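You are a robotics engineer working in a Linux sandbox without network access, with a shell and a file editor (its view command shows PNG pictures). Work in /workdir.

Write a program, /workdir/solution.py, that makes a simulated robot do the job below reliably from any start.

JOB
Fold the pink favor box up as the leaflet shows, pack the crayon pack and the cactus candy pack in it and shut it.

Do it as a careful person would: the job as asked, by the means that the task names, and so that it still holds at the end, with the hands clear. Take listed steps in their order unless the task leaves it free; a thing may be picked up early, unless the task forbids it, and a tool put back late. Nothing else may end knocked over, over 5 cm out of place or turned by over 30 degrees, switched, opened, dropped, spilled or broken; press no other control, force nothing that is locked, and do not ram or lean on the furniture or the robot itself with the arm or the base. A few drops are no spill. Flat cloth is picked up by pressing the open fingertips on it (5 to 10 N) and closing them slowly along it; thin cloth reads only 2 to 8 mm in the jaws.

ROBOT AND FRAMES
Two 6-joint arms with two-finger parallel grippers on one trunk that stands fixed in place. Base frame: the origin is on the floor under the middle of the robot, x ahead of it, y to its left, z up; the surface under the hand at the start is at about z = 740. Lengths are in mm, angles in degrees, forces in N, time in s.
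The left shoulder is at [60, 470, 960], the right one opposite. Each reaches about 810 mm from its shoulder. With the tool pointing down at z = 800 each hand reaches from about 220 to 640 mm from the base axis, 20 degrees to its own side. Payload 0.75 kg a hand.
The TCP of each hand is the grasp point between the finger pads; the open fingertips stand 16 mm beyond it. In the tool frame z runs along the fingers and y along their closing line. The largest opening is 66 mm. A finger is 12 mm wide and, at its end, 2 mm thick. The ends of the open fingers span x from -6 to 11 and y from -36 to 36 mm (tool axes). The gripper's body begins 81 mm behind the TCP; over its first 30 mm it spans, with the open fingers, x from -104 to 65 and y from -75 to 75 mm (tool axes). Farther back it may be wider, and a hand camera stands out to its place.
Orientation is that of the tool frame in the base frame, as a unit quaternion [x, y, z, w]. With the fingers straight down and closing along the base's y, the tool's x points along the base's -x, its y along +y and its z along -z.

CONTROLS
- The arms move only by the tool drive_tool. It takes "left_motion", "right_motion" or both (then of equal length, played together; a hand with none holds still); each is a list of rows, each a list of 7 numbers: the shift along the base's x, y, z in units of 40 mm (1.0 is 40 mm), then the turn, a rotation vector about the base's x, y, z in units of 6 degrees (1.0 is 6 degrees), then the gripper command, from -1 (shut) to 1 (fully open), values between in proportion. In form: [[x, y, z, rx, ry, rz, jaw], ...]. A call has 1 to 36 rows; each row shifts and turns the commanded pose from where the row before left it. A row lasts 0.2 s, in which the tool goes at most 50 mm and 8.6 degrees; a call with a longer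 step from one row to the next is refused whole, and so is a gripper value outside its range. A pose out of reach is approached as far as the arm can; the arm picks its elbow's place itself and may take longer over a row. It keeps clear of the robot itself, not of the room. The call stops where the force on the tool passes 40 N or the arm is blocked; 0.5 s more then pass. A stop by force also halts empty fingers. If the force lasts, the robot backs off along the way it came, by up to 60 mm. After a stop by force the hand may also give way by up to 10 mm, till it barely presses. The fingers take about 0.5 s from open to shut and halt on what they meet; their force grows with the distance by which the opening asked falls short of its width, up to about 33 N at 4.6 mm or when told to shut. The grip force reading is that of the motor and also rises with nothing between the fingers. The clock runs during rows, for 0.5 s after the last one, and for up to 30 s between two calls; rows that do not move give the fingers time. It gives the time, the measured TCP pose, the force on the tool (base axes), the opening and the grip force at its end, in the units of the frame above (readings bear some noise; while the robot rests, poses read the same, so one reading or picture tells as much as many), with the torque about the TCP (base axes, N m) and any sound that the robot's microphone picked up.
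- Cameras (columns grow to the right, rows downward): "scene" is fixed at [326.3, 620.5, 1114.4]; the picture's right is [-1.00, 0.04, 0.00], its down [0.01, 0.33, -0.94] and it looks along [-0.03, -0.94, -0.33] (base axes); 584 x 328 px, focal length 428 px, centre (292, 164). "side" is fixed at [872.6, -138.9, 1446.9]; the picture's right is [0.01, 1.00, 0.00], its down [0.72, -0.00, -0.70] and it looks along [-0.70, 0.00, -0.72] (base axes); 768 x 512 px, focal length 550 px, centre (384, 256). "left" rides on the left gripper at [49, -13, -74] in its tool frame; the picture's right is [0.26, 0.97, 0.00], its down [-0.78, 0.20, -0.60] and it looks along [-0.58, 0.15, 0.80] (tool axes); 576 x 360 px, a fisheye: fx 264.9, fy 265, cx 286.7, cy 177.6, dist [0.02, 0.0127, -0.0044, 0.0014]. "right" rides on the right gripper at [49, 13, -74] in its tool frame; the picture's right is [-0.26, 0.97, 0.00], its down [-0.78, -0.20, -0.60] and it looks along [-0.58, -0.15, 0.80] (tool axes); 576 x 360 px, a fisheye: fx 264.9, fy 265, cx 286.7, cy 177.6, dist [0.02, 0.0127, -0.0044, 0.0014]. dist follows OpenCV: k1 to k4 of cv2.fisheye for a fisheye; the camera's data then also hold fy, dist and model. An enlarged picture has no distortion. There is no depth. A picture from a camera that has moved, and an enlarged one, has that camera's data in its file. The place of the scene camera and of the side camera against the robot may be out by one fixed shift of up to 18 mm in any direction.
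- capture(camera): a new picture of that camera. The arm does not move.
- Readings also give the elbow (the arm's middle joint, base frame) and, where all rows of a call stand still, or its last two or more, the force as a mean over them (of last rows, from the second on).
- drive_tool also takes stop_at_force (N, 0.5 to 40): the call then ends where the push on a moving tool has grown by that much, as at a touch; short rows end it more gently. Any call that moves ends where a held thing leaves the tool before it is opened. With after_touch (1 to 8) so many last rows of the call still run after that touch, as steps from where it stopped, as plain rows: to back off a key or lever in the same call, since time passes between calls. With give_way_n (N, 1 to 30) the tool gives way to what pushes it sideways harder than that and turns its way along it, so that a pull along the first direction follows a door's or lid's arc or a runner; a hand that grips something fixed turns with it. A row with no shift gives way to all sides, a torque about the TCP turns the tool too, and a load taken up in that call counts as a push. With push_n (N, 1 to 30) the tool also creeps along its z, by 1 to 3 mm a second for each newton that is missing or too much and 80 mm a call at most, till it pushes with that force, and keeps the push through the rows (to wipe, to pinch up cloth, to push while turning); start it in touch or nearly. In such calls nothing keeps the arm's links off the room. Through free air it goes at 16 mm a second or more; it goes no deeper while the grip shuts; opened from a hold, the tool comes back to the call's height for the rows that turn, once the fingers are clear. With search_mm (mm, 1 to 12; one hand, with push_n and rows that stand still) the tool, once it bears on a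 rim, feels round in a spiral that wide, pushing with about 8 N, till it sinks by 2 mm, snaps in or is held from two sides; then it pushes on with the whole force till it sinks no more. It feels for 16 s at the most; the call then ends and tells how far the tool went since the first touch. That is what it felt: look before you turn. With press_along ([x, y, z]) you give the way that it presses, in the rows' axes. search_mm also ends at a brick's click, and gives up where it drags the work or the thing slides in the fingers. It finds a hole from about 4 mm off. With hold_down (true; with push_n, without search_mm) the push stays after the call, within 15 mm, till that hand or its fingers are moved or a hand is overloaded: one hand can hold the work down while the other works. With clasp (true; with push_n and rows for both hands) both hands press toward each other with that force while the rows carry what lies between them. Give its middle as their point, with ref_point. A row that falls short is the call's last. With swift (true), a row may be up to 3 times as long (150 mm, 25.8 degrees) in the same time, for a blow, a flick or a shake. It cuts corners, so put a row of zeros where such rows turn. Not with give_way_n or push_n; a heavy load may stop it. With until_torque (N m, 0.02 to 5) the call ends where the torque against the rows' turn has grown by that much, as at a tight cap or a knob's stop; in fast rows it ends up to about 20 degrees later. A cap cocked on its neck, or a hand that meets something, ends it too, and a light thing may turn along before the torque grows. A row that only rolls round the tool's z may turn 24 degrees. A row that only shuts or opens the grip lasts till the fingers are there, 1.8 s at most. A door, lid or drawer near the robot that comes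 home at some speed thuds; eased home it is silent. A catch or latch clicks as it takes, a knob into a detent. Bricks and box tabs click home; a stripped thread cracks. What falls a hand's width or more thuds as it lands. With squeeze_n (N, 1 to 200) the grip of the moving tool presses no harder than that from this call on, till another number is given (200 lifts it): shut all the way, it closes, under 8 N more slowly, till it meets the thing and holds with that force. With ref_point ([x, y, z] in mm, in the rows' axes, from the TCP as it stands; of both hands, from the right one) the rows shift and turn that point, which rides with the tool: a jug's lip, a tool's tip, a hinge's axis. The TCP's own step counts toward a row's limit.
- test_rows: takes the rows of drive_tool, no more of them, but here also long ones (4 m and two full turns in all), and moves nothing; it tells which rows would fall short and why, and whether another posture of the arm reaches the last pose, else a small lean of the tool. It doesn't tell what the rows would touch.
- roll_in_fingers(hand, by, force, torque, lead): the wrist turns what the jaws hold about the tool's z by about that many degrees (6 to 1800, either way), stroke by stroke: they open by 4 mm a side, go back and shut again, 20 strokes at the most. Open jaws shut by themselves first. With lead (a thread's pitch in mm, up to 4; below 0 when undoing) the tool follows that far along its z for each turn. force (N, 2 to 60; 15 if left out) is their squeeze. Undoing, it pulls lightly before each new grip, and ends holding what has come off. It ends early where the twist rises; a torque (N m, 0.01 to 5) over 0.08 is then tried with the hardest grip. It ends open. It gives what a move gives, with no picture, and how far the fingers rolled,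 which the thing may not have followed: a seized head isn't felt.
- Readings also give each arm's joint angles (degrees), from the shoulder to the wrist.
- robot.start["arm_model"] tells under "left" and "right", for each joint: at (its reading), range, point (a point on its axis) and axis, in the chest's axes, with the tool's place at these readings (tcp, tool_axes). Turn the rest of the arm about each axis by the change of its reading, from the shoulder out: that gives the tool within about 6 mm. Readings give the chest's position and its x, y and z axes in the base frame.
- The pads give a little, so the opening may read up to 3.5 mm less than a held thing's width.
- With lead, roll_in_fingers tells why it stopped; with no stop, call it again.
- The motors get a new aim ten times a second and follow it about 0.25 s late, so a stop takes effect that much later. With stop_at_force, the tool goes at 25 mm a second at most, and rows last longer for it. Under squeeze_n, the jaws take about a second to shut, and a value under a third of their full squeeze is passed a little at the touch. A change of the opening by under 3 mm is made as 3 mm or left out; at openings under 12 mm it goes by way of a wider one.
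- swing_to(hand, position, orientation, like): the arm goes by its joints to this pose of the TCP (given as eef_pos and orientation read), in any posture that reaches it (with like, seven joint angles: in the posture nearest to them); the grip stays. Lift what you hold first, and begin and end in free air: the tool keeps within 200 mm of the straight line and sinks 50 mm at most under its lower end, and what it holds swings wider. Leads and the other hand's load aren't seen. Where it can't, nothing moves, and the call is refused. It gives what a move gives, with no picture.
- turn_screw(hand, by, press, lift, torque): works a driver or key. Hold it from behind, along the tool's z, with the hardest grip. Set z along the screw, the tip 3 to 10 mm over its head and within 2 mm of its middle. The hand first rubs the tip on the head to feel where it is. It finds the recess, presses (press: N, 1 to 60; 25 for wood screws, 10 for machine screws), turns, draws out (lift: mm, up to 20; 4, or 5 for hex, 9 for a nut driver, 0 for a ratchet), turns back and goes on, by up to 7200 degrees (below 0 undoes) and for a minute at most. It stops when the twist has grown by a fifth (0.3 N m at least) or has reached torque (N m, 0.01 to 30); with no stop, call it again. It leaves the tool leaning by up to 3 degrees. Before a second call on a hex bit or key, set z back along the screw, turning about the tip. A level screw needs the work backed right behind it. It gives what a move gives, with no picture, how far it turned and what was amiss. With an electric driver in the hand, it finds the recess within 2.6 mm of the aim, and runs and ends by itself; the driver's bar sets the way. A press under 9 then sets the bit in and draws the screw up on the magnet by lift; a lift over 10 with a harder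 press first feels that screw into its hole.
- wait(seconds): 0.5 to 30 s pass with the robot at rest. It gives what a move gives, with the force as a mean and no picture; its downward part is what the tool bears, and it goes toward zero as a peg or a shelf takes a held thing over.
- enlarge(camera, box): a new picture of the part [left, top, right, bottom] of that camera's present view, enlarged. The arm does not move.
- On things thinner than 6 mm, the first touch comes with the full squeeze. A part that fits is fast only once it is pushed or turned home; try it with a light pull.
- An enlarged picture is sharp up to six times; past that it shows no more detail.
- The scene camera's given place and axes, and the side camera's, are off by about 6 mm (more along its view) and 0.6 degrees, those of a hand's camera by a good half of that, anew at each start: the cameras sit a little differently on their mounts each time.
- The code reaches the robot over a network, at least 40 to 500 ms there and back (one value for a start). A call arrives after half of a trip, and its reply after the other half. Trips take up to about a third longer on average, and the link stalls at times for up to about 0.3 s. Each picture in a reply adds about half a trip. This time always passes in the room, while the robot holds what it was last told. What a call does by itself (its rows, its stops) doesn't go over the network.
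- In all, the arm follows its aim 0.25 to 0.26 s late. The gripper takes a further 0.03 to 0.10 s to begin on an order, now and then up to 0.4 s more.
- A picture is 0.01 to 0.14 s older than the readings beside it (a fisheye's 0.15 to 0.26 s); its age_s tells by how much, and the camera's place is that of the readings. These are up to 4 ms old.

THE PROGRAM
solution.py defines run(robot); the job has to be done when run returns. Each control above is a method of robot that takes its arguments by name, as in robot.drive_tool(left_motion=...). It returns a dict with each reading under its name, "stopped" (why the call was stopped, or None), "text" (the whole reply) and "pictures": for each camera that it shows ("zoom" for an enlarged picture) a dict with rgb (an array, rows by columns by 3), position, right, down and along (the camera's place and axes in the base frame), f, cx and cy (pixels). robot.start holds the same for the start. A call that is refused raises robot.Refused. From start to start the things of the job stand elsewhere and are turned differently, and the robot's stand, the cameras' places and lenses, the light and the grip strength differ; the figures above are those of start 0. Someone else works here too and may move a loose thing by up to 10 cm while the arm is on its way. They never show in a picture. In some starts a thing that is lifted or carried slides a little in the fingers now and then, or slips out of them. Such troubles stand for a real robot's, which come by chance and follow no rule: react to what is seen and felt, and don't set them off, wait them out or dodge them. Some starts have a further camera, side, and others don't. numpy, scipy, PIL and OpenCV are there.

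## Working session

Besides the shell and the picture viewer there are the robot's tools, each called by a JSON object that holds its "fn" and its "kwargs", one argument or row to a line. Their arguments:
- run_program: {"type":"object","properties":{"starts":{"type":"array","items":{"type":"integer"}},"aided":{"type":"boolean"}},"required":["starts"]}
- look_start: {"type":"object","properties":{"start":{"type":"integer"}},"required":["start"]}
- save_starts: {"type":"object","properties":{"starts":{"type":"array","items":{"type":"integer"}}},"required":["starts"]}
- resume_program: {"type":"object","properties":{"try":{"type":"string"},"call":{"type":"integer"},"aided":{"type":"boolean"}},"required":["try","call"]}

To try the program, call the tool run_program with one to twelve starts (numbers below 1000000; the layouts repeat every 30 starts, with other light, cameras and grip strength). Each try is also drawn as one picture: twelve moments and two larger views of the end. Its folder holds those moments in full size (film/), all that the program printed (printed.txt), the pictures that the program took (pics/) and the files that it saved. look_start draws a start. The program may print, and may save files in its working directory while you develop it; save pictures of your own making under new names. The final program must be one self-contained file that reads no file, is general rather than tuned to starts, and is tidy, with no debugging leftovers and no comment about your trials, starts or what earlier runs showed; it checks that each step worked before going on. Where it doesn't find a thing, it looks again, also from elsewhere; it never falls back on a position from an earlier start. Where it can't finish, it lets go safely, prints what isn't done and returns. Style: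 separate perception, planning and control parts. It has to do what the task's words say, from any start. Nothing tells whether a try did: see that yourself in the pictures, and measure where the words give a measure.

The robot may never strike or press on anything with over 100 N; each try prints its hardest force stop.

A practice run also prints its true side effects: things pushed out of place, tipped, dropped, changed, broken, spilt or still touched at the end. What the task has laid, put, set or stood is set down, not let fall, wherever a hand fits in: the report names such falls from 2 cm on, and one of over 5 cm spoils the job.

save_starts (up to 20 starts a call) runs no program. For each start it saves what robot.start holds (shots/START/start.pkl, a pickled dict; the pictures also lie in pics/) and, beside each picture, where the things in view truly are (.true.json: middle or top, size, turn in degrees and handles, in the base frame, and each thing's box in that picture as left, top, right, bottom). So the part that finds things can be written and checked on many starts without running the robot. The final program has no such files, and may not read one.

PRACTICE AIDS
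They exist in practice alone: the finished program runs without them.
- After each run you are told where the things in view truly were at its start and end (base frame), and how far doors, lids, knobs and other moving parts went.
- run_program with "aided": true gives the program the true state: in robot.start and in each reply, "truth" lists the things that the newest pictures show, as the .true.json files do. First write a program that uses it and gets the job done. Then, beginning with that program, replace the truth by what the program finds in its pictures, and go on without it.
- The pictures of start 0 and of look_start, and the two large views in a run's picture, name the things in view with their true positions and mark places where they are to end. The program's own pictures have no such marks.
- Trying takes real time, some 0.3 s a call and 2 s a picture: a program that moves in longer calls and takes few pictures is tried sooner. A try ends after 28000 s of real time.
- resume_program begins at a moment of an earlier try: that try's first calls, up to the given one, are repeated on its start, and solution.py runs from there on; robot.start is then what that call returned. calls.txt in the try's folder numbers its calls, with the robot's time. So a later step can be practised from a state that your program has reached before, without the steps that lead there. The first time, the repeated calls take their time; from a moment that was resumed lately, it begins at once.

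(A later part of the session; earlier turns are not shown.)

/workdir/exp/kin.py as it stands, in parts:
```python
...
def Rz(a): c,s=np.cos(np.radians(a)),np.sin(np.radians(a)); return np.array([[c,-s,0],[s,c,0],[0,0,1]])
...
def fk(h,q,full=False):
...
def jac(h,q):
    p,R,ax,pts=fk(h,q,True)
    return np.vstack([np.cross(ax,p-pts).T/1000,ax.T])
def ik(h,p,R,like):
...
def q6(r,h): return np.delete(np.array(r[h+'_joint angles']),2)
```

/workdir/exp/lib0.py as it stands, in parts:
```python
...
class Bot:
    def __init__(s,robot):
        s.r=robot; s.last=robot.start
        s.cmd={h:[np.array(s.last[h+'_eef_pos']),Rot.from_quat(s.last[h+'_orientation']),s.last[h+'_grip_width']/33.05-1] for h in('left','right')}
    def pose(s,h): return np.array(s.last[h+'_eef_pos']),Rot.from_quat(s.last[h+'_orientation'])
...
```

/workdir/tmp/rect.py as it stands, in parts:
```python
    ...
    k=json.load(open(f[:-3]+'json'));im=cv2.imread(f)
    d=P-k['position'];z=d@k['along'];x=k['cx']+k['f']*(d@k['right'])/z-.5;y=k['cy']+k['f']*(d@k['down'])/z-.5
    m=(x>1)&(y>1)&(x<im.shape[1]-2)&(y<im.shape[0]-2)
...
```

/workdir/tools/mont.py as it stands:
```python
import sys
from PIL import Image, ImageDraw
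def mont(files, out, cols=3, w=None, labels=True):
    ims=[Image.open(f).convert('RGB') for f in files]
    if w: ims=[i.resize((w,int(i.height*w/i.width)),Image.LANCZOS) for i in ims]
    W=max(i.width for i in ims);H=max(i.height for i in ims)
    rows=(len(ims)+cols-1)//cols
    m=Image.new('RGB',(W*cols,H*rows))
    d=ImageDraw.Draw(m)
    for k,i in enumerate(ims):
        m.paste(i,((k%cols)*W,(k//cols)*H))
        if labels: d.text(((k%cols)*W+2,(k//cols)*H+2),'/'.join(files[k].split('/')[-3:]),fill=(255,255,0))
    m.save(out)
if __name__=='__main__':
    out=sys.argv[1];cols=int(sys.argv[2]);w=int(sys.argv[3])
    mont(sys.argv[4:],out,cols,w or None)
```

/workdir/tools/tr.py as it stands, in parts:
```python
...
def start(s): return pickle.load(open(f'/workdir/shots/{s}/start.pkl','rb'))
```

View /workdir/tmp/m.png

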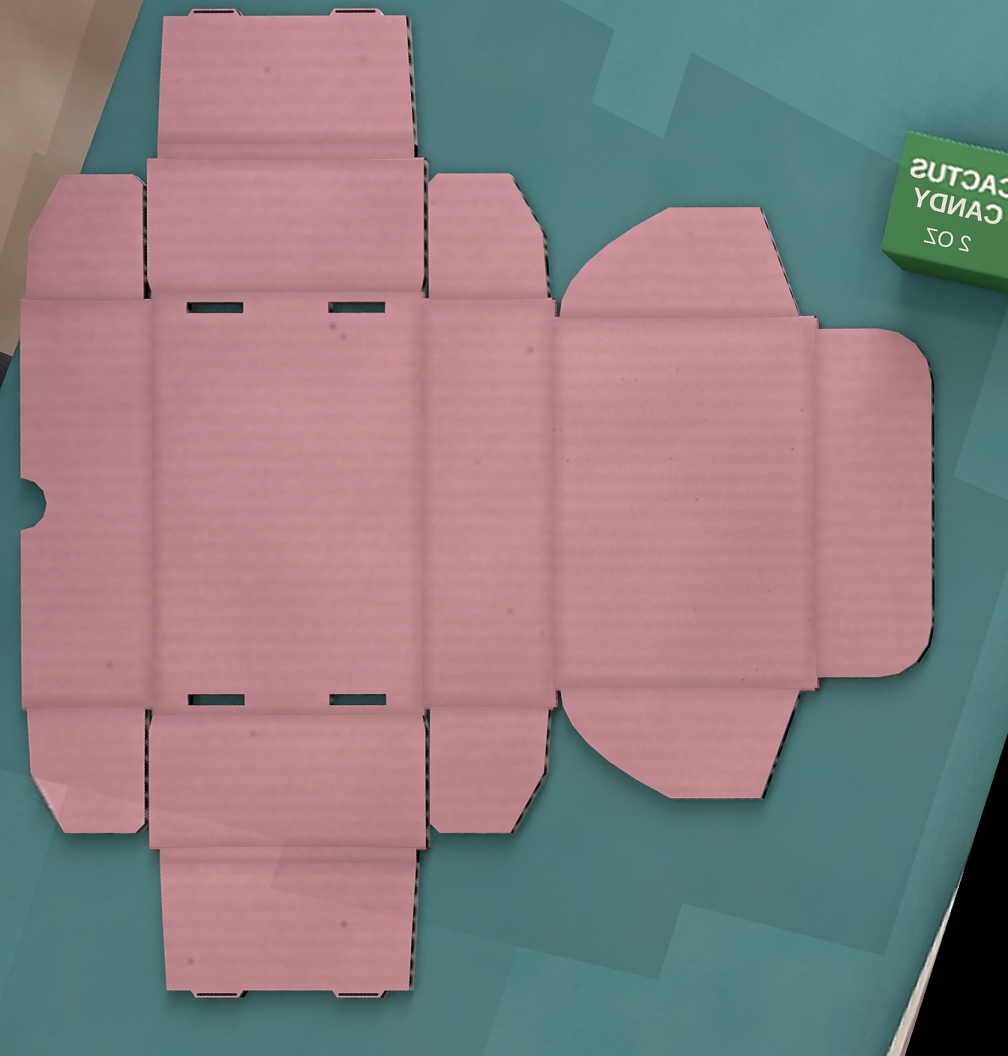

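```bash
cd /workdir
cat > exp/vis.py <<'EOF'
import cv2, numpy as np
from scipy.optimize import least_squares
from scipy.ndimage import map_coordinates
from scipy.spatial.transform import Rotation as Rot
HALF=[(-100.3,0),(-101.7,5.3),(-105.5,9.1),(-110.7,10.5),(-110.7,85.3),(-108.4,85.3),(-106.8,112),(-92.6,137),(-63,137),(-59,133.2),(-57.6,133.2),(-57.6,143.3),(-53.6,143.3),(-50.7,202.5),(-41,202.5),(-38.5,205.5),(-20.8,205.5),(-17.8,202.5),
      (17.8,202.5),(20.8,205.5),(38.5,205.5),(41,202.5),(50.7,202.5),(53.6,143.3),(57.6,143.3),(57.6,133.2),(59,133.2),(63,137),(92.6,137),(106.8,112),(108.4,85.3),(112,85.3),(112,78),(113,78),(114.6,84.7),(118.2,91.8),(125.3,100.2),(133.5,107.4),(144.8,114.8),(158.3,122.6),(196.7,122.6),(213.3,78),(221,78),(221,72.2),(247,72.2),(254.2,71),(261.8,65.8),(266.4,58.7),(267.9,51)]
OUTLINE=np.array(HALF+[(u,-v) for u,v in HALF[:0:-1]])
def _sdf():
    S=4;m=np.zeros((700*S,700*S),np.uint8)
    cv2.fillPoly(m,[np.round(((OUTLINE+[270,350])*S)*16).astype(np.int32)],1,shift=4)
    return (cv2.distanceTransform(1-m,cv2.DIST_L2,5)-cv2.distanceTransform(m,cv2.DIST_L2,5))/S+.1
SDF=_sdf()
def sdf(uv): return map_coordinates(SDF,[(uv[:,1]+350)*4,(uv[:,0]+270)*4],order=1,mode='nearest')
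def rays(c,px):
    x=(px[:,0]+.5-c['cx'])/c['f'];y=(px[:,1]+.5-c['cy'])/c.get('fy',c['f'])
    if c.get('model')=='fisheye':
        rd=np.hypot(x,y)+1e-9;t=rd.copy();k=c['dist']
        for _ in range(6): t=rd/(1+k[0]*t**2+k[1]*t**4+k[2]*t**6+k[3]*t**8)
        return np.c_[x/rd*np.sin(t),y/rd*np.sin(t),np.cos(t)]
    d=np.c_[x,y,np.ones_like(x)];return d/np.linalg.norm(d,axis=1)[:,None]
def pix(c,d):
    if c.get('model')=='fisheye':
        r=np.hypot(d[:,0],d[:,1])+1e-9;t=np.arctan2(r,d[:,2]);k=c['dist'];s=t*(1+k[0]*t**2+k[1]*t**4+k[2]*t**6+k[3]*t**8)/r
    else: s=1/d[:,2]
    return np.c_[c['cx']+c['f']*d[:,0]*s-.5,c['cy']+c.get('fy',c['f'])*d[:,1]*s-.5]
def camR(c):
    U,_,V=np.linalg.svd(np.array([c['right'],c['down'],c['along']]).T);return U@V
def classes(rgb):
    f=cv2.GaussianBlur(rgb.astype('f4'),(0,0),.7)+4
    rg=np.log(f[...,0]/f[...,1]);bg=np.log(f[...,2]/f[...,1])
    pink=(rg>.1)&(bg>-.08)&(f[...,0]>75)
    teal=(rg<-.25)&(bg>-.2)&(f[...,1]>50)
    return f,pink,teal
def edge_points(rgb):
    f,pink,teal=classes(rgb);k=np.ones((7,7),'u1')
    near=cv2.dilate(cv2.erode(pink.astype('u1'),np.ones((2,2),'u1')),k)&cv2.dilate(cv2.erode(teal.astype('u1'),np.ones((2,2),'u1')),k)
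    r=f[...,0];gx=cv2.Sobel(r,-1,1,0)/8;gy=cv2.Sobel(r,-1,0,1)/8;g=np.hypot(gx,gy)
    y,x=np.nonzero(near&(g>8));n=np.c_[gx[y,x],gy[y,x]]/g[y,x][:,None]
    a=map_coordinates(g,[y-n[:,1],x-n[:,0]],order=1);b=map_coordinates(g,[y+n[:,1],x+n[:,0]],order=1);m=g[y,x]
    ok=(m>=a)&(m>b)
    return (np.c_[x,y]+n*((a-b)/(2*(a+b-2*m)-1e-9))[:,None])[ok]
EOF
cat > tmp/cal.py <<'EOF'
import sys,pickle; sys.path.insert(0,'exp')
from kin import *; from vis import *
np.set_printoptions(precision=1, suppress=True, linewidth=200)
st,log=pickle.load(open('runs/004_start19/log.pkl','rb'))
Rb=Rz(-20.5);cb=np.array([346,-61.7,0]);res=[];ims=[]
for e in log:
    if 'pic' not in e: continue
    c=e['pic'];h=e['h'];r=e['r'];px=edge_points(c['rgb']);d=rays(c,px)@camR(c).T;tcp=np.array(r[h+'_eef_pos'])
    ok=d[:,2]<-.3;d=d[ok];px=px[ok]
    def f(x):
        Q=Rot.from_rotvec(x[3:],degrees=True);o=tcp+x[:3]+Q.apply(c['position']-tcp);dd=Q.apply(d);t=(742.7-o[2])/dd[:,2]
        P=o+dd*t[:,None];return sdf(((P-cb)@Rb)[:,:2])*(-dd[:,2])**.5*250/t
    x=np.zeros(6)
    for sc in (15,5,1.5,.6): s=least_squares(lambda x:np.r_[f(x),x/[4,4,4,2,2,2]*sc*.3],x,loss='cauchy',f_scale=sc);x=s.x
    rr=f(x);sd=np.sqrt(np.diag(np.linalg.inv(s.jac.T@s.jac)))
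    res.append((h,q6(r,h),x,sd,np.median(np.abs(rr)),r))
    if len(res)%2: print(h[0],np.round(q6(r,h)),x,len(d),np.median(np.abs(rr)).round(2),sd[:3].max().round(1))
    im=c['rgb'].copy();Q=Rot.from_rotvec(x[3:],degrees=True);o=tcp+x[:3]+Q.apply(c['position']-tcp)
    O=np.concatenate([np.linspace(a,b,6) for a,b in zip(OUTLINE,np.roll(OUTLINE,-1,0))])
    p=pix(c,(np.c_[O,np.full(len(O),742.7)]@Rb.T+cb-o)@(Q.as_matrix()@camR(c)))
    cv2.polylines(im,[np.round(p).astype('i4')],True,(255,255,0));ims.append(im)
pickle.dump(res,open('tmp/cal.pkl','wb'))
cv2.imwrite('tmp/m.png',np.vstack([np.hstack(ims[i:i+18:6]) for i in (0,28)])[...,::-1])
EOF
python3 tmp/cal.py
```

```text
l [ 52.  68.  16.  12. 109. -26.] [ -2.4   8.4 -13.5   4.5  -0.2   3.6] 1009 0.3 0.1
l [ 40.  23.  88.  57.  56. -35.] [-2.2  0.3 -9.9  2.1  2.9  0.9] 513 0.15 0.4
l [51. 25. 74. 12. 93. 94.] [ 1.3  0.2 -4.   3.7 -0.4  3.1] 292 0.18 0.3
l [ 40.  18.  95.  26.  65. -67.] [-0.1  1.  -6.4  2.5  1.2  2.5] 939 0.2 0.2
l [ 41.   2. 112.  38.  50.  39.] [-0.4  0.6 -7.   1.9  2.7  1.8] 671 0.22 0.3
l [55. 18. 82.  8. 61. 72.] [ 0.1  0.3 -7.2  1.8  0.8  3.1] 642 0.33 0.2
l [ 53.  57.  15.  13. 105.  96.] [-0.2  0.2 -9.7  4.3  1.1  4. ] 574 0.34 0.2
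l [ 54.  22.  78.  12.  67. -39.] [ 1.   0.9 -7.   2.   0.4  3.2] 618 0.19 0.2
l [ 47.  20.  90.  17.  85. -56.] [ 2.7  1.3 -3.8  3.3 -0.3  2.8] 689 0.23 0.3
l [ 48.  22.  98.   1.  53. -41.] [ 1.6  1.6 -4.5  1.5 -0.1  3. ] 803 0.22 0.2
l [42. 16. 99. 30. 62. 58.] [-0.8  2.6 -6.7  2.3  1.8  2. ] 577 0.25 0.3
l [ 51.  24. 107.  47.  38.  36.] [-2.8  1.8 -6.4  2.   2.1  1.6] 909 0.23 0.2
l [59. 17. 97.  7. 54. 81.] [ 0.9  3.4 -6.5  1.8  0.2  2.8] 593 0.25 0.3
l [ 51.  20.  87.  35.  58. -56.] [-0.6  0.8 -8.6  2.4  1.6  2.3] 647 0.18 0.2
r [ 37.   8. 114.  27.  38.  14.] [-0.7 -0.4 -4.  -2.   3.5  0.1] 817 0.28 0.1
r [52. 33. 60.  3. 92. 23.] [ 3.6 -0.4 -0.6 -5.2  0.5 -2.3] 742 0.34 0.3
r [ 23.  22. 100.  52.  70.  -6.] [-5.2 -1.  -2.7 -1.5  3.4  1.6] 1004 0.28 0.2
r [ 21.  20. 102.  51.  67. -31.] [-4.7  0.4 -3.6 -1.3  3.6  1.5] 855 0.23 0.2
r [ 40.  22.  86.  33.  65. -70.] [-0.5 -0.6 -5.3 -3.4  3.   0.2] 566 0.27 0.2
r [ 44.  33.  83.   4.  72. -50.] [ 2.7 -6.7 -0.7 -3.4  1.3 -1.2] 1102 0.26 0.1
r [ 42.  28.  94.  14.  64. -28.] [ 1.2 -6.7 -2.4 -3.   1.9 -0.6] 1029 0.31 0.1
r [  26.   24.  112.   65.   50. -110.] [-1.3  5.3 -0.5 -0.1  3.9  2.3] 581 0.2 0.3
r [ 43.  10. 103.  14.  70. -21.] [ 2.4 -7.2 -3.4 -3.2  1.8 -0.7] 858 0.23 0.2
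r [56. 37. 79.  5. 73. 60.] [  4.6 -10.1   0.5  -3.7   0.4  -1.2] 835 0.2 0.1
r [46. 21. 89. 29. 76. -5.] [ 1.1 -8.6 -3.8 -3.4  2.   0.1] 1055 0.31 0.2
r [47. 18. 96. 21. 68. 32.] [ 1.8 -8.6 -2.8 -3.4  1.9 -0.3] 943 0.24 0.2
r [ 42.  26. 102.  18.  65.  -6.] [ 1.4 -7.1 -0.8 -3.3  1.9 -0.3] 818 0.35 0.1
r [42. 28. 96. 15. 51. 27.] [-0.4 -6.3 -3.1 -2.8  2.2 -0.5] 822 0.25 0.1
```

View /workdir/tmp/m.png

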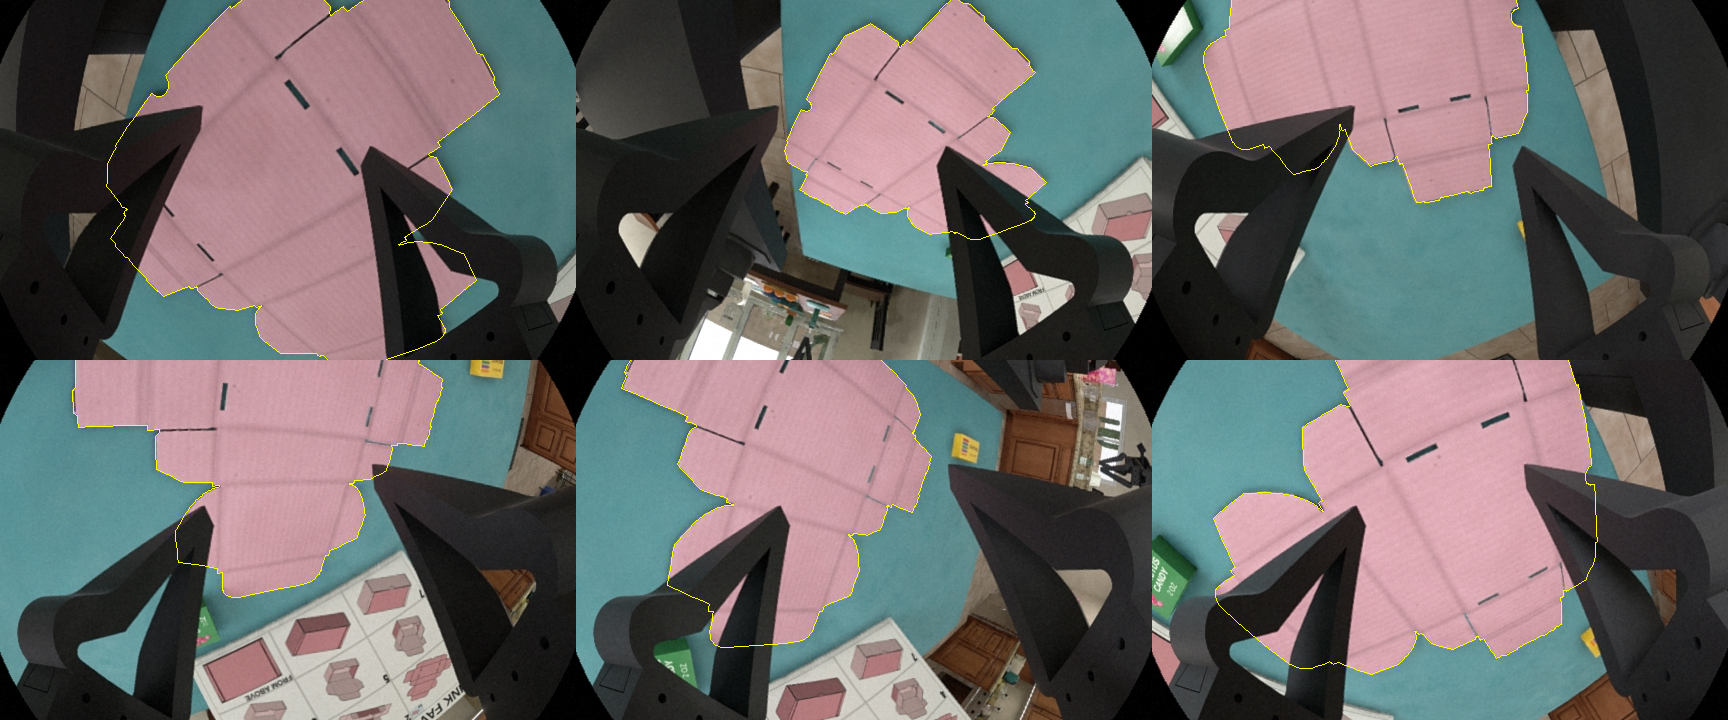

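```bash
cd /workdir; cat > tmp/cal2.py <<'EOF'
import sys,pickle; sys.path.insert(0,'exp')
from kin import *; from vis import *
np.set_printoptions(precision=2, suppress=True, linewidth=200)
res=pickle.load(open('tmp/cal.pkl','rb'))
def grav(h,q):
    p,R,ax,pts=fk(h,q,True)
    ms=[(.8,(pts[1]+pts[2]*2)/3,2),(.7,(pts[2]+pts[3])/2,3),(.8,pts[3]+R[:,2]*85,5)]
    t=np.zeros(6)
    for m,c,n in ms: t[:n]+=np.einsum('ij,ij->i',ax[:n],np.cross((c-pts[:n])/1000,[0,0,-9.81*m]))
    return t
for h in ('left','right'):
    D=[]
    for hh,q,x,sd,m,r in res:
        if hh!=h or m>.5 or sd[:3].max()>.6: continue
        p=np.array(r[h+'_eef_pos']);R=Rot.from_quat(r[h+'_orientation']).as_matrix()
        D.append((ik(h,p,R,q),p+x[:3],Rot.from_rotvec(x[3:],degrees=True).as_matrix()@R))
    def f(z,show=False):
        o=[]
        for q,p,R in D:
            g=grav(h,q);qq=q+z[:6]+np.r_[0,z[6:10],0]*g+np.r_[0,0,0,z[16:18],0]*np.tanh(g/.05)
            pp,RR=fk(h,qq);pp=pp+RR@z[10:13];RR=RR@Rot.from_rotvec(z[13:16],degrees=True).as_matrix()
            o.append(np.r_[p-pp,4*Rot.from_matrix(R@RR.T).as_rotvec(degrees=True)])
            if show: print(np.round(q),np.degrees(np.linalg.solve(jac(h,q),o[-1]/np.r_[[1000]*3,[4*57.3]*3])),o[-1][:3])
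        return np.array(o)
    s=least_squares(lambda z:np.r_[f(z).ravel(),z/np.r_[[3]*6,[3]*4,[3]*3,[.4]*3,1,1]],np.zeros(18))
    print(h,len(D),s.x,f(s.x).std(0))
    if h=='right': f(s.x,True)
EOF
python3 tmp/cal2.py
```

```text
left 28 [ 0.43  0.95 -1.45 -1.69  1.03  4.14  0.07  0.16 -0.34 -1.37  0.29  0.43 -2.32 -0.29 -0.1  -0.07 -0.13  0.06] [0.82 1.28 1.74 1.44 1.05 0.57]
right 28 [ 0.08  1.89 -2.27 -1.73  3.71  2.49 -0.07  0.1  -0.9  -0.2  -1.15 -2.    0.28 -0.16  0.06  0.04  0.23 -0.02] [0.91 2.24 0.92 1.51 0.68 0.55]
[ 37.   8. 115.  27.  38.  14.] [ 0.12  0.23 -0.84 -0.5   0.92  0.94] [0.54 1.75 1.79]
[ 39.   1. 116.  25.  38.  16.] [ 0.02  0.23 -0.4   0.1   0.24  0.15] [0.69 1.37 0.53]
[52. 33. 61.  3. 92. 23.] [ 0.86  2.83 -4.91 -0.69  3.22  1.24] [0.64 8.88 0.53]
[53. 27. 72.  1. 82. 26.] [-0.12  0.38 -0.48  0.14  0.24 -0.41] [ 1.12  0.66 -0.67]
[ 23.  22. 101.  52.  70.  -6.] [ 0.37 -0.21  0.1  -0.2  -0.41  0.51] [-1.07  1.63  0.18]
[ 25.  20. 102.  53.  70.  -6.] [ 0.29 -0.08 -0.05 -0.24 -0.25  0.55] [-0.56  1.25 -0.02]
[ 21.  20. 102.  51.  67. -31.] [ 0.39 -0.14  0.26 -0.   -0.52  0.33] [-1.41  1.93 -0.68]
[ 13.  23. 104.  53.  70. -40.] [ 0.63 -0.16  0.09  0.06 -0.57  0.68] [-1.04  3.81  0.11]
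[ 40.  22.  86.  33.  65. -70.] [ 0.17  0.55 -0.79 -0.25  0.38  0.77] [ 0.71  2.   -0.78]
[ 44.  24.  81.  35.  66. -68.] [-0.01  0.51 -0.66 -0.12  0.38  0.45] [ 1.15  0.99 -1.03]
[ 44.  33.  83.   5.  72. -50.] [-0.25 -0.26  0.27  0.33 -0.15 -0.56] [ 0.33 -0.94  0.93]
[ 43.  28. 100.   6.  57. -51.] [-0.29 -0.24  0.27  0.36 -0.13 -0.59] [ 0.31 -1.17  0.74]
[ 42.  27.  94.  14.  64. -28.] [-0.18 -0.3   0.48  0.32 -0.33 -0.52] [-0.36 -1.03  0.34]
[ 42.  27.  96.  12.  58. -26.] [-0.16 -0.33  0.52  0.34 -0.36 -0.55] [-0.59 -1.    0.42]
[  27.   24.  112.   66.   49. -110.] [-0.11  0.5  -0.95 -1.07  0.54  1.17] [ 2.2   0.1  -0.65]
[ 29.  23. 108.  55.  54. -98.] [-0.08  0.32 -0.42 -0.29  0.29  0.43] [ 1.07 -0.05 -0.77]
[ 43.   9. 104.  14.  69. -21.] [-0.3  -0.24  0.71  0.42 -0.62 -0.8 ] [-0.32 -1.45 -1.55]
[ 45.  11. 100.  12.  71. -19.] [-0.36 -0.28  0.76  0.42 -0.67 -0.85] [-0.01 -1.76 -1.5 ]
[57. 37. 79.  5. 73. 61.] [-0.32  0.01 -0.29  0.14  0.47 -0.55] [ 1.84 -1.04  1.42]
[58. 38. 79.  6. 76. 62.] [-0.3  -0.06 -0.14  0.08  0.4  -0.49] [ 1.66 -1.33  1.36]
[45. 21. 89. 29. 76. -5.] [-0.28 -0.32  0.59  0.11 -0.27 -0.51] [ 0.45 -2.24 -0.29]
[45. 18. 90. 25. 80. -4.] [-0.25 -0.45  0.89  0.11 -0.57 -0.64] [-0.12 -2.42 -1.  ]
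[47. 18. 96. 21. 67. 32.] [-0.29 -0.06  0.03  0.08  0.15 -0.38] [ 1.15 -1.45  0.39]
[51. 22. 92. 21. 69. 34.] [-0.33 -0.04 -0.03  0.05  0.29 -0.33] [ 1.46 -1.69  0.57]
[ 42.  25. 102.  18.  65.  -6.] [-0.1  -0.29  0.22 -0.03 -0.05 -0.14] [ 0.11 -0.97  1.1 ]
[ 37.  24. 105.  21.  62. -13.] [-0.03 -0.31  0.24 -0.02 -0.06 -0.06] [-0.34 -0.6   1.17]
[42. 28. 96. 15. 51. 27.] [-0.03 -0.12 -0.08  0.16  0.33 -0.14] [-0.46  0.09  1.36]
[38. 27. 98. 21. 51. 16.] [ 0.04 -0.08 -0.06  0.07  0.17 -0.01] [-0.42  0.49  0.99]
```

```bash
cd /workdir
cat > tmp/fr.py <<'EOF'
import sys,pickle; sys.path.insert(0,'exp')
from kin import *
from scipy.optimize import least_squares
np.set_printoptions(precision=2, suppress=True, linewidth=200)
st,log=pickle.load(open('runs/004_start19/log.pkl','rb'))
h='right';L=[e for e in log if e['h']==h]
Q=[];T=[]
for e in L:
    r=e['r'];q=ik(h,r[h+'_eef_pos'],Rot.from_quat(r[h+'_orientation']).as_matrix(),q6(r,h));Q.append(q)
    J=jac(h,q);T.append(np.r_[J[:3,:3].T@r[h+'_mean force'],J[3:,3:].T@r[h+'_torque']])
Q=np.array(Q);T=np.array(T)
E=np.array([ik(h,e['p'],e['R'],q)-q for e,q in zip(L,Q)])
for i in range(1,28): print(np.round(Q[i]-Q[i-1],1),E[i],T[i])
EOF
python3 tmp/fr.py
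```

```text
[ 2.3 -2.8  0.7 -2.6 -0.1  7.1] [ 0.59 -0.48 -0.04 -0.83 -0.33  0.99] [-1.04  0.57 -2.7   0.07 -0.15  0.02]
[ 0.  -2.2  0.5  1.1  0.2 -5. ] [ 0.21 -0.47  0.08 -0.05 -0.63 -0.2 ] [-0.86 -0.   -3.39 -0.03  0.2   0.01]
[ 0.1 -1.5  0.6 -0.6  0.2  0.1] [-0.06 -0.55 -0.03 -0.23 -0.16 -0.37] [-0.37  0.67 -2.59  0.1  -0.22  0.07]
[ 12.4  31.9 -55.7 -21.3  53.8   7.3] [ 0.49  0.5  -0.43 -0.84  0.15 -0.11] [ 0.14  1.59  4.19  0.1  -0.26  0.01]
[ 1.2 -1.7  5.7 -2.2 -1.8 -0.5] [ 0.26 -2.16  0.98 -0.71 -0.64 -0.11] [-0.2  -0.9  -4.51  0.06  0.22  0.02]
[-0.1 -3.4  4.  -0.3 -4.4  0.5] [-0.09 -1.81  0.61 -0.5  -0.41  0.1 ] [ 0.09 -0.82 -4.48 -0.02  0.25  0.03]
[-0.1 -1.5  2.  -0.3 -3.9  2.7] [-0.08 -1.52  0.28 -0.46 -0.15  0.33] [ 0.12 -0.8  -4.3   0.08  0.25  0.  ]
[-29.5  -4.8  28.3  51.6 -12.6 -31.6] [-0.17  1.31 -0.66 -0.38  0.69 -0.38] [ 0.12 -1.49 -1.47 -0.12 -0.23 -0.04]
[ 1.2 -1.2  2.2 -0.  -0.7  2.5] [ 0.47 -1.21  0.01 -0.57 -0.54 -0.13] [-2.01  0.77 -2.72  0.07  0.23 -0.01]
[ 0.5 -0.3 -2.6 -3.3  2.2  4.5] [ 0.4  -0.81 -1.25 -0.6   0.42 -0.  ] [ 0.09  2.55  1.85  0.11 -0.25  0.04]
[-0.2  0.1  1.7  3.9 -1.4 -7.6] [ 0.14 -0.55 -0.4  -0.58 -0.18 -0.41] [-1.44  0.28 -2.65 -0.06  0.21  0.04]
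[ -3.4  -0.1   0.1  -1.9  -3.  -24.4] [ 0.1  -0.71 -0.73 -0.67 -0.73 -0.42] [0.07 1.47 0.75 0.08 0.26 0.08]
[-5.7 -1.2  4.7 -0.6  1.4 -8.1] [ 0.01 -1.08 -0.25 -0.76 -0.31 -0.45] [-1.11  0.92 -2.51  0.1  -0.27  0.06]
[-1.6  1.6 -0.3  2.5  1.5 -2.7] [ 0.03  0.96 -1.2  -0.25 -0.35 -0.39] [ 1.77  0.19  2.74 -0.11 -0.25 -0.02]
[-0.7  2.1 -1.9  0.2  0.3  1.6] [ 0.04  1.13 -1.55 -0.43  0.05  0.39] [ 1.99  0.22  3.08 -0.12 -0.21 -0.07]
[ 27.1  -0.3 -18.  -19.9  -5.3 -30.4] [ 0.61 -1.26  0.14 -0.64 -2.24  0.03] [-0.13  1.89  2.29  0.13  0.19  0.03]
[ 3.7  0.  -1.8 -0.5  0.8  2.4] [ 0.48 -0.13  0.1  -0.76 -1.59  0.41] [ 1.1   1.17  3.67 -0.   -0.22  0.01]
[ 0.3  1.3 -3.4  0.9 -0.1  0. ] [ 0.66 -0.1   0.46 -0.33 -2.18 -0.16] [ 0.85  0.37  3.08 -0.05  0.25 -0.02]
[-0.5  0.5 -0.7  1.8  0.9 -0.5] [ 0.24  0.06  0.22 -0.33 -1.75 -0.18] [ 1.56  1.    3.88 -0.13 -0.27 -0.  ]
[ -0.2   9.    2.7 -30.6   5.4  18. ] [ 0.27  0.57  0.58 -1.14 -1.49  0.87] [ 0.16 -1.12 -0.74  0.08 -0.2  -0.01]
[-2.3 -1.9 11.   3.  -6.4 -5.1] [ 0.33 -1.48  0.43 -0.92 -1.6   0.78] [-0.14 -0.25 -3.8  -0.09  0.12  0.  ]
[ 1.9 -2.7  4.6 -3.5 -5.6  5.4] [ 0.6  -1.37  0.49 -1.14 -1.74  1.08] [-0.32 -0.17 -3.77  0.04  0.24  0.01]
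[ 0.  -0.6  0.8  1.9 -2.4 -0.6] [ 0.69 -1.49  0.79 -1.09 -2.21  0.95] [-0.46 -0.13 -3.73 -0.05  0.27 -0.03]
[-1.4 -0.7 -5.8  8.5  6.7 22.7] [ 0.15 -1.34 -0.58 -0.72 -1.    1.  ] [ 0.3   2.91  2.04 -0.1  -0.3  -0.03]
[ 1.6 -0.1  0.8 -2.5 -1.7  3.9] [ 0.54 -0.84 -0.   -1.   -1.15  0.82] [-0.62 -0.45 -3.79  0.08  0.22  0.  ]
[-0.8 -0.  -0.9  0.3 -0.   0.1] [ 0.13  1.04 -0.91 -0.69 -1.06  0.6 ] [ 0.64  0.82  3.39 -0.11  0.06 -0.04]
[-1.1  0.   2.3  0.  -3.7 -2.3] [ 0.18 -0.79  0.06 -1.18 -1.37  0.65] [-0.36 -0.78 -3.49  0.09  0.23  0.04]
```

```bash
cd /workdir; cat > exp/ctl.py <<'EOF'
import pickle, base64, time
np.set_printoptions(precision=1, suppress=True, linewidth=200)
DOWN=np.diag([-1.,1,-1]); TIP=16.
LOGF=open('log.txt','w')
def log(*a): print(*a,file=LOGF,flush=True)
def rotv(R): return Rot.from_matrix(R).as_rotvec(degrees=True)
def rotm(v): return Rot.from_rotvec(v,degrees=True).as_matrix()
def grav(h,q):
    p,R,ax,pts=fk(h,q,True); t=np.zeros(6)
    for m,c,n in [(.8,(pts[1]+pts[2]*2)/3,2),(.7,(pts[2]+pts[3])/2,3),(.8,pts[3]+R[:,2]*85,5)]:
        t[:n]+=np.einsum('ij,ij->i',ax[:n],np.cross((c-pts[:n])/1000,[0,0,-9.81*m]))
    return t
class Arm:
    def __init__(s,h,r):
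        s.h=h; s.off=np.zeros(6); s.sag=np.zeros(6); s.dead=np.array([.2,1.,.45,.2,.25,.3]); s.bias=np.zeros(6)
        s.read(r); s.cp,s.cR=fk(h,s.q); s.qd=s.q.copy(); s.w=66.; s.dir=np.zeros(6)
    def read(s,r):
        h=s.h; s.q=ik(h,r[h+'_eef_pos'],Rot.from_quat(r[h+'_orientation']).as_matrix(),q6(r,h))
        s.F=np.array(r.get(h+'_mean force',r[h+'_contact_force'])); s.width=r[h+'_grip_width']
    def true(s,q):
        p,R=fk(s.h,q+s.off+s.sag*grav(s.h,q)); return p+TIP*R[:,2],R
    def solve(s,p,R,like):
        q=ik(s.h,p-TIP*R[:,2],R,like+s.off)-s.off; return q-s.sag*grav(s.h,q)
    def aim(s): return s.true(s.qd)
    def now(s): return s.true(s.q)
    def expand(s,keys):
        p0,R0=s.aim(); w0=s.w; out=[]
        for k in keys:
            p=np.array(k.get('p',p0),float);R=k.get('R',R0);w=k.get('w',w0);v=k.get('v',150)
            rv=rotv(R@R0.T); n=k.get('n') or int(max(1,np.ceil(np.linalg.norm(p-p0)/(v*.2)),np.ceil(np.linalg.norm(rv)/6.5)))
            out+=[(p0+(p-p0)*i/n,rotm(rv*i/n)@R0,w) for i in range(1,n+1)]; p0,R0,w0=p,R,w
        return out
    def row(s,t):
        if t is None: s.dir*=0
        elif t!='keep':
            q=s.solve(t[0],t[1],s.qd); d=q-s.qd; s.dir=np.clip(s.dir*.7+d/.1,-1,1); s.qd=q; s.w=t[2]
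        p,R=fk(s.h,s.qd+s.dead*s.dir+s.bias)
        a=np.round((p-s.cp)/40,2); b=np.round(rotv(R@s.cR.T)/6,2)
        s.cp=s.cp+a*40; s.cR=rotm(b*6)@s.cR
        return [float(x) for x in (*a,*b,round(float(np.clip(s.w/33-1,-1,1)),2))]
class Bot:
    def __init__(s,robot):
        s.r=robot; s.last=robot.start; s.n=0
        if 'left_eef_pos' in s.last: s.arm={h:Arm(h,s.last) for h in SIDE}
    def go(s,tag='',relax=True,kw={},**keys):
        P={h:s.arm[h].expand(k) for h,k in keys.items()}; n=max(map(len,P.values()))
        for h in P: P[h]+=['keep']*2+[None]*(n-len(P[h])+relax)
        n=len(P[h])
        for i in range(0,n,36):
            s.last=r=s.r.drive_tool(**{h+'_motion':[s.arm[h].row(t) for t in P[h][i:i+36]] for h in P},**kw); s.n+=1
            for a in s.arm.values(): a.read(r)
            ex={k:v for k,v in r.items() if v and not k.startswith(('left_','right_','chest','time','text','truth')) and 'allow' not in k}
            if ex: log('  !!',ex)
        for h in P:
            a=s.arm[h];p,R=a.now();pd,Rd=a.aim()
            log(f'#{s.n} {tag} {h[0]} at',s.tobox(p),'err',p-pd,'dq',np.round(a.qd-a.q,1),'F',a.F,'w',a.width)
        return r
    def tobox(s,p): return (p-s.bc)@s.bR
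    def P(s,u,v,z): return s.bc+s.bR@[u,v,z]
    def cap(s,cam):
        r=s.r.capture(camera=cam); s.n+=1; s.tr=r.get('truth'); return r['pictures'][cam]
    def zoom(s,cam,P,half):
        c=s.cams[cam];d=(np.array(P)-c['position']);z=d@c['along'];u=c['cx']+c['f']*(d@c['right'])/z;v=c['cy']+c['f']*(d@c['down'])/z;k=half*c['f']/z
        r=s.r.enlarge(camera=cam,box=[int(u-k),int(v-k),int(u+k),int(v+k)]); s.n+=1; s.tr=r.get('truth'); return r['pictures']['zoom']
    def state(s,tr=None):
        T={t['name'].replace('pink favor box','').strip():t for t in (tr or s.last['truth'])}
        log('    ',(T['']['centre'],T['']['yaw'],T['']['tilt']) if '' in T else '',' '.join(f"{''.join(w[0] for w in n.split())}={t['now']:.0f}" for n,t in sorted(T.items()) if 'now' in t))
        return T
    def save(s,name):
        pickle.dump({k:({h:a.__dict__ for h,a in v.items()} if k=='arm' else v) for k,v in s.__dict__.items() if k not in('r','last')},open(name+'.pkl','wb')); log('SAVED',name,'call',s.n)
    def load(s,blob):
        d=pickle.loads(base64.b64decode(blob)); arms=d.pop('arm'); s.__dict__.update(d); s.arm={}
        for h,v in arms.items(): a=Arm.__new__(Arm); a.__dict__.update(v); s.arm[h]=a
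def K(p=None,R=None,w=None,v=None,n=None): return {k:x for k,x in dict(p=p,R=R,w=w,v=v,n=n).items() if x is not None}
EOF
cat > tools/mk.py <<'EOF'
import sys,base64
src=''.join(open(f'/workdir/exp/{n}.py').read()+'\n' for n in ('kin','vis','ctl',sys.argv[1]))
blob=base64.b64encode(open(sys.argv[2],'rb').read()) if len(sys.argv)>2 else None
open('/workdir/solution.py','w').write(src+f'\nBLOB={blob!r}\n')
compile(src,'s','exec')
EOF
cat > exp/e3.py <<'EOF'
def run(robot):
    b=Bot(robot); b.cams={k:{a:x for a,x in c.items() if a!='rgb'} for k,c in robot.start['pictures'].items()}
    L,Rr=b.arm['left'],b.arm['right']
    L.off=np.array([.43,.95,-1.45,-1.69,1.03,4.14]);L.sag=np.array([0,.07,.16,-.5,-1.3,0])
    Rr.off=np.array([.08,1.89,-2.27,-1.73,3.71,2.49]);Rr.sag=np.array([0,-.07,.1,-.4,-.2,0])
    b.bc=np.array([346,-61.7,740]);b.bR=Rz(-20.5)
    b.state()
    R=b.bR@Rz(90)@DOWN
    b.go('over',right=[K(b.P(30,0,40),R,66)],left=[K([340,250,900],DOWN,0)])
    for z in (10,5,0,-5,-10,-15):
        b.go('down',right=[K(b.P(30,0,z),v=30)],relax=False)
    b.zoom('scene',b.P(30,0,10),60)
    b.bc=np.array([335,0,740.]);b.bR=Rz(0)
    b.go('drag',right=[K(b.P(30,0,-15),Rz(90)@DOWN,v=30)]); b.state()
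    b.cap('side');T=b.state(b.tr)
    b.go('up',right=[K(b.P(30,0,30),v=60)])
    b.cap('side');T=b.state(b.tr)
    b.bc=np.array(T['']['centre'][:2]+[740.]);b.bR=Rz(T['']['yaw']+90)
    b.save('flat')
    b.go('hold',right=[K(b.P(0,-50,30),b.bR@Rx(20)@Rz(90)@DOWN),K(b.P(0,-50,-15),v=40)])
    RL=b.bR@Rx(-45)@DOWN
    b.go('appr',left=[K(b.P(0,220,30),RL,0)])
    b.go('down',left=[K(b.P(0,220,-6),v=30)])
    b.save('edge')
    b.zoom('side',b.P(0,205,10),40)
    for v in (205,200,195,190):
        b.go('in',left=[K(b.P(0,v,-6),v=20)]); b.state()
    b.zoom('side',b.P(0,205,10),40)
    b.cap('side')
    for z in (0,5,10,20,30):
        b.go('up',left=[K(b.P(0,190,z),v=20)]); b.state()
    b.zoom('side',b.P(0,170,10),80)
EOF
python3 tools/mk.py e3
```

```text
(no output)
```

{"fn": "run_program", "kwargs": {
  "starts": [19],
  "aided": true
}}

```text
start 19: the program ran to its end; ended at 43 s after 28 calls; force stops 0; side effects: favor box is still touched; picture: runs/005_start19/film.png
truly, at the start (base frame, mm): pink favor box middle [346.0, -62.0, 741.0], turned -110.0 degrees; crayon pack middle [344.0, 274.0, 749.0], turned 87.0 degrees; pink favor box inside top [349.0, -63.0, 743.0], turned -110.0 degrees; cactus candy pack middle [588.0, -273.0, 750.0], turned 172.0 degrees; pink favor box left inner wall middle [408.0, 104.0, 741.0], turned to 0.0 degrees (shut 90.0, open 0.0); pink favor box left wall top middle [397.0, 76.0, 741.0], turned to 0.0 degrees (shut 90.0, open 0.0); pink favor box left outer wall middle [386.0, 47.0, 741.0], turned to -0.0 degrees (shut 90.0, open 0.0); pink favor box left front ear middle [307.0, 70.0, 741.0], turned to -0.0 degrees (shut 90.0, open 0.0); pink favor box left back ear middle [462.0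, 12.0, 741.0], turned to 0.0 degrees (shut 90.0, open 0.0); pink favor box right outer wall middle [305.0, -170.0, 741.0], turned to -0.0 degrees (shut 90.0, open 0.0); pink favor box right wall top middle [294.0, -199.0, 741.0], turned to 0.0 degrees (shut 90.0, open 0.0); pink favor box right back ear middle [385.0, -194.0, 741.0], turned to 0.0 degrees (shut 90.0, open 0.0); pink favor box right inner wall middle [284.0, -228.0, 741.0], turned to 0.0 degrees (shut 90.0, open 0.0); pink favor box right front ear middle [230.0, -136.0, 741.0], turned to -0.0 degrees (shut 90.0, open 0.0); pink favor box back wall middle [425.0, -91.0, 741.0], turned to -0.0 degrees (shut 90.0, open 0.0); pink favor box front wall middle [267.0, -32.0, 741.0], turned to 0.0 degrees (shut 90.0, open 0.0)
truly, at the end (base frame, mm): pink favor box middle [350.0, 21.0, 741.0], turned -102.0 degrees; crayon pack middle [344.0, 279.0, 749.0], turned 90.0 degrees; pink favor box inside top [353.0, 20.0, 743.0], turned -102.0 degrees; cactus candy pack middle [588.0, -273.0, 750.0], turned 172.0 degrees; pink favor box left inner wall middle [386.0, 194.0, 742.0], turned to 0.5 degrees (shut 90.0, open 0.0); pink favor box right outer wall middle [326.0, -93.0, 742.0], turned to 0.0 degrees (shut 90.0, open 0.0); pink favor box left wall top middle [380.0, 164.0, 742.0], turned to 0.2 degrees (shut 90.0, open 0.0); pink favor box right wall top middle [320.0, -123.0, 742.0], turned to 0.0 degrees (shut 90.0, open 0.0); pink favor box left outer wall middle [373.0, 134.0, 741.0], turned to -0.0 degrees (shut 90.0, open 0.0); pink favor box right back ear middle [408.0, -104.0, 742.0], turned to 0.2 degrees (shut 90.0, open 0.0); pink favor box right front ear middle [246.0, -70.0, 742.0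], turned to 0.0 degrees (shut 90.0, open 0.0); pink favor box back wall middle [432.0, 3.0, 742.0], turned to 0.0 degrees (shut 90.0, open 0.0); pink favor box front wall middle [268.0, 38.0, 742.0], turned to 0.0 degrees (shut 90.0, open 0.0); pink favor box right inner wall middle [313.0, -153.0, 742.0], turned to 0.0 degrees (shut 90.0, open 0.0); pink favor box left back ear middle [453.0, 111.0, 742.0], turned to 0.0 degrees (shut 90.0, open 0.0); pink favor box left front ear middle [291.0, 145.0, 742.0], turned to 0.0 degrees (shut 90.0, open 0.0)
truly, parts that move: pink favor box left inner wall turns from 90 (shut) to 0 (open) degrees: 0 at the start, 0 to 0.5 on the way, 0.5 at the end; pink favor box left wall top turns from 90 (shut) to 0 (open) degrees: 0 at the start, 0 to 0.2 on the way, 0.2 at the end; pink favor box left outer wall turns from 90 (shut) to 0 (open) degrees: -0 at the start, -0 to 0.1 on the way, -0 at the end; pink favor box left front ear turns from 90 (shut) to 0 (open) degrees: -0 at the start, -0 to -0 on the way, 0 at the end; pink favor box left back ear turns from 90 (shut) to 0 (open) degrees: 0 at the start, 0 to 0 on the way, 0 at the end; pink favor box right outer wall turns from 90 (shut) to 0 (open) degrees: -0 at the start, -0 to -0 on the way, 0 at the end; pink favor box right wall top turns from 90 (shut) to 0 (open) degrees: 0 at the start, 0 to 0 on the way, 0 at the end; pink favor box right back ear turns from 90 (shut) to 0 (open) degrees: 0 at the start, 0 to 0.2 on the way, 0.2 at the end
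```

```bash
cd /workdir; cat runs/005_start19/log.txt; python3 tools/mont.py tmp/m.png 2 640 $(ls runs/005_start19/pics/*_zoom.png | sed -n '1,3p') $(ls runs/005_start19/pics/*_side.png | tail -1)
```

```text
     ([346.0, -62.0, 741.0], -110.0, 0) bw=-0 fw=0 lbe=0 lfe=-0 liw=0 low=-0 lwt=0 rbe=0 rfe=-0 riw=0 row=-0 rwt=0
#1 over r at [25.1 -4.4 35.7] err [-6.2 -2.4 -4.4] dq [ 0.2 -0.2 -0.6 -1.6 -0.3  1.1] F [ 1.2  0.4 -0.2] w 66.1
#1 over l at [-116.   288.2  162.1] err [-1.7 -1.1  2.1] dq [-0.2  0.2  0.2 -0.2 -0.5 -0.1] F [ 5.3 -4.9  1.5] w 0.0
#2 down r at [26.6 -6.6  5. ] err [-5.5 -5.  -5. ] dq [ 0.4 -0.2 -0.7 -1.4 -0.5  1.4] F [1.5 2.6 3.6] w 66.1
#3 down r at [26.7 -7.   1. ] err [-5.5 -5.4 -4. ] dq [ 0.4 -0.2 -0.6 -1.4 -0.8  1.4] F [-2.4 -1.7  6.6] w 65.8
#4 down r at [27.4 -5.9  1. ] err [-4.6 -4.6  1. ] dq [ 0.4  0.4 -0.7 -1.3 -1.   1.3] F [-4.8 -5.6 12.9] w 65.8
#5 down r at [28.7 -3.2  0.6] err [-2.4 -2.6  5.6] dq [ 0.4  1.  -0.7 -1.1 -0.7  0.7] F [-1.9 -1.8 18.1] w 65.5
#6 down r at [29.  -2.6  0.6] err [-1.9 -2.1 10.5] dq [ 0.3  1.6 -0.8 -1.  -1.   0.6] F [ -9.1 -10.5  20.4] w 65.5
#7 down r at [30.1  0.6  0.3] err [ 0.3  0.5 15.3] dq [ 0.3  1.8 -0.1 -1.  -1.5  0.4] F [-11.5 -13.9  24.5] w 65.5
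#9 drag r at [41.7 -5.4  0.5] err [11.7 -5.4 15.5] dq [ 1.5  1.5  0.2 -0.5 -1.3  0.1] F [ -5.6 -15.9  13.6] w 66.1
     ([356.0, 16.0, 742.0], -105.0, 0) bw=0 fw=0 lbe=0 low=0 lwt=-0 l=0 rbe=0 rfe=0 riw=-0 rlw=0 row=0 rwt=-0
     ([356.0, 16.0, 742.0], -105.0, 0) bw=0 fw=0 lbe=0 low=0 lwt=-0 l=0 rbe=0 rfe=0 riw=-0 rlw=0 row=0 rwt=-0
#11 up r at [26.3 -7.3 15.6] err [ -3.7  -7.3 -14.4] dq [ 0.6 -1.5  0.  -1.3 -0.8  1. ] F [10.9 13.1 -3.6] w 66.1
     ([348.0, 14.0, 741.0], -105.0, 0) bw=0 fw=0 lbe=0 lfe=0 low=0 lwt=-0 l=0 rbe=0 rfe=0 riw=0 row=0 rwt=0
SAVED flat call 12
#13 hold r at [  1.7 -44.8   3.4] err [ 3.   4.6 18.3] dq [ 0.6  2.1 -0.  -3.  -1.1  3.2] F [ 1.3 -1.7 19.5] w 65.8
#14 appr l at [ -3.6 219.2  31. ] err [-3.6  0.1  1. ] dq [ 0.2  0.2 -0.8 -0.8 -0.3  0.1] F [-3.7  0.1 -0.3] w 0.0
#15 down l at [ -4.6 219.7  -3.8] err [-4.5  0.8  2.2] dq [ 0.2  0.5 -1.1 -0.8 -0.3  0.2] F [-2.7 -1.1  0.9] w 0.0
SAVED edge call 15
#17 in l at [ -0.3 212.7  -3.8] err [1.7 7.5 2.3] dq [ 1.3  0.6 -1.2 -1.1 -0.   0.9] F [5.5 6.9 2.9] w 0.0
     ([354.0, 23.0, 741.0], -105.0, 0) bw=0 fw=0 lbe=0 lfe=0 liw=0 low=0 lwt=0 rbe=0 rfe=0 riw=0 row=0 rwt=0
#18 in l at [  1.  211.4  -4.1] err [ 4.  10.7  2. ] dq [ 1.8  0.5 -1.1 -0.9 -0.   0.7] F [ 3.9 10.9  3.8] w 0.0
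     ([352.0, 23.0, 741.0], -104.0, 0) bw=0 fw=0 lbe=0 lfe=0 liw=0 low=0 lwt=0 rbe=0 rfe=0 riw=0 row=0 rwt=0
#19 in l at [  3.  210.3  -3.9] err [ 6.9 14.   2.1] dq [ 2.4  0.6 -1.1 -0.9  0.   1. ] F [ 3.5 15.1  7.2] w 0.0
     ([350.0, 22.0, 741.0], -103.0, 0) bw=0 fw=0 lbe=0 lfe=0 liw=0 low=0 lwt=0 rbe=0 rfe=0 riw=0 row=0 rwt=0
#20 in l at [  4.7 209.   -3.8] err [ 9.5 17.1  2.3] dq [ 2.8  0.6 -1.1 -0.8  0.1  0.9] F [ 3.5 16.9  6.5] w 0.0
     ([350.0, 21.0, 741.0], -102.0, 0) bw=0 fw=0 lbe=0 lfe=0 liw=0 low=0 lwt=0 rbe=0 rfe=0 riw=0 row=0 rwt=0
#23 up l at [ -0.8 208.3  -3.6] err [ 4.  17.8 -3.5] dq [ 2.5  0.1 -1.3  0.1  0.4  0.6] F [ 5.6 16.5 -0.8] w 0.0
     ([350.0, 21.0, 741.0], -102.0, 0) bw=0 fw=0 lbe=0 lfe=0 liw=0 low=0 lwt=0 rbe=0 rfe=0 riw=0 row=0 rwt=0
#24 up l at [ -5.5 190.7   4.2] err [-5.1  2.  -0.7] dq [ 0.3  0.1 -1.2 -0.9 -0.3  0.5] F [ 3.8  0.  -3.3] w 0.0
     ([349.0, 21.0, 741.0], -102.0, 0) bw=0 fw=0 lbe=0 lfe=0 liw=0 low=-0 lwt=0 rbe=0 rfe=0 riw=0 row=0 rwt=0
#25 up l at [ -5.3 190.6   9.3] err [-4.9  1.9 -0.6] dq [ 0.2  0.1 -0.9 -0.5 -0.4 -0.1] F [ 0.7 -0.4 -1.5] w 0.0
     ([350.0, 21.0, 741.0], -102.0, 0) bw=0 fw=0 lbe=0 lfe=0 liw=0 low=-0 lwt=0 rbe=0 rfe=0 riw=0 row=0 rwt=0
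#26 up l at [ -5.2 190.   20.2] err [-5.   1.3  0.2] dq [ 0.3  0.1 -1.  -0.9 -0.5  0.5] F [-0.2  0.1 -1.3] w 0.0
     ([350.0, 21.0, 741.0], -102.0, 0) bw=0 fw=0 lbe=0 lfe=0 liw=0 low=-0 lwt=0 rbe=0 rfe=0 riw=0 row=0 rwt=0
#27 up l at [ -5.  190.2  29.6] err [-4.7  1.5 -0.4] dq [ 0.2  0.1 -1.  -0.8 -0.4  0.3] F [ 2.8 -0.9 -1.6] w 0.0
     ([350.0, 21.0, 741.0], -102.0, 0) bw=0 fw=0 lbe=0 lfe=0 liw=0 low=-0 lwt=0 rbe=0 rfe=0 riw=0 row=0 rwt=0
```

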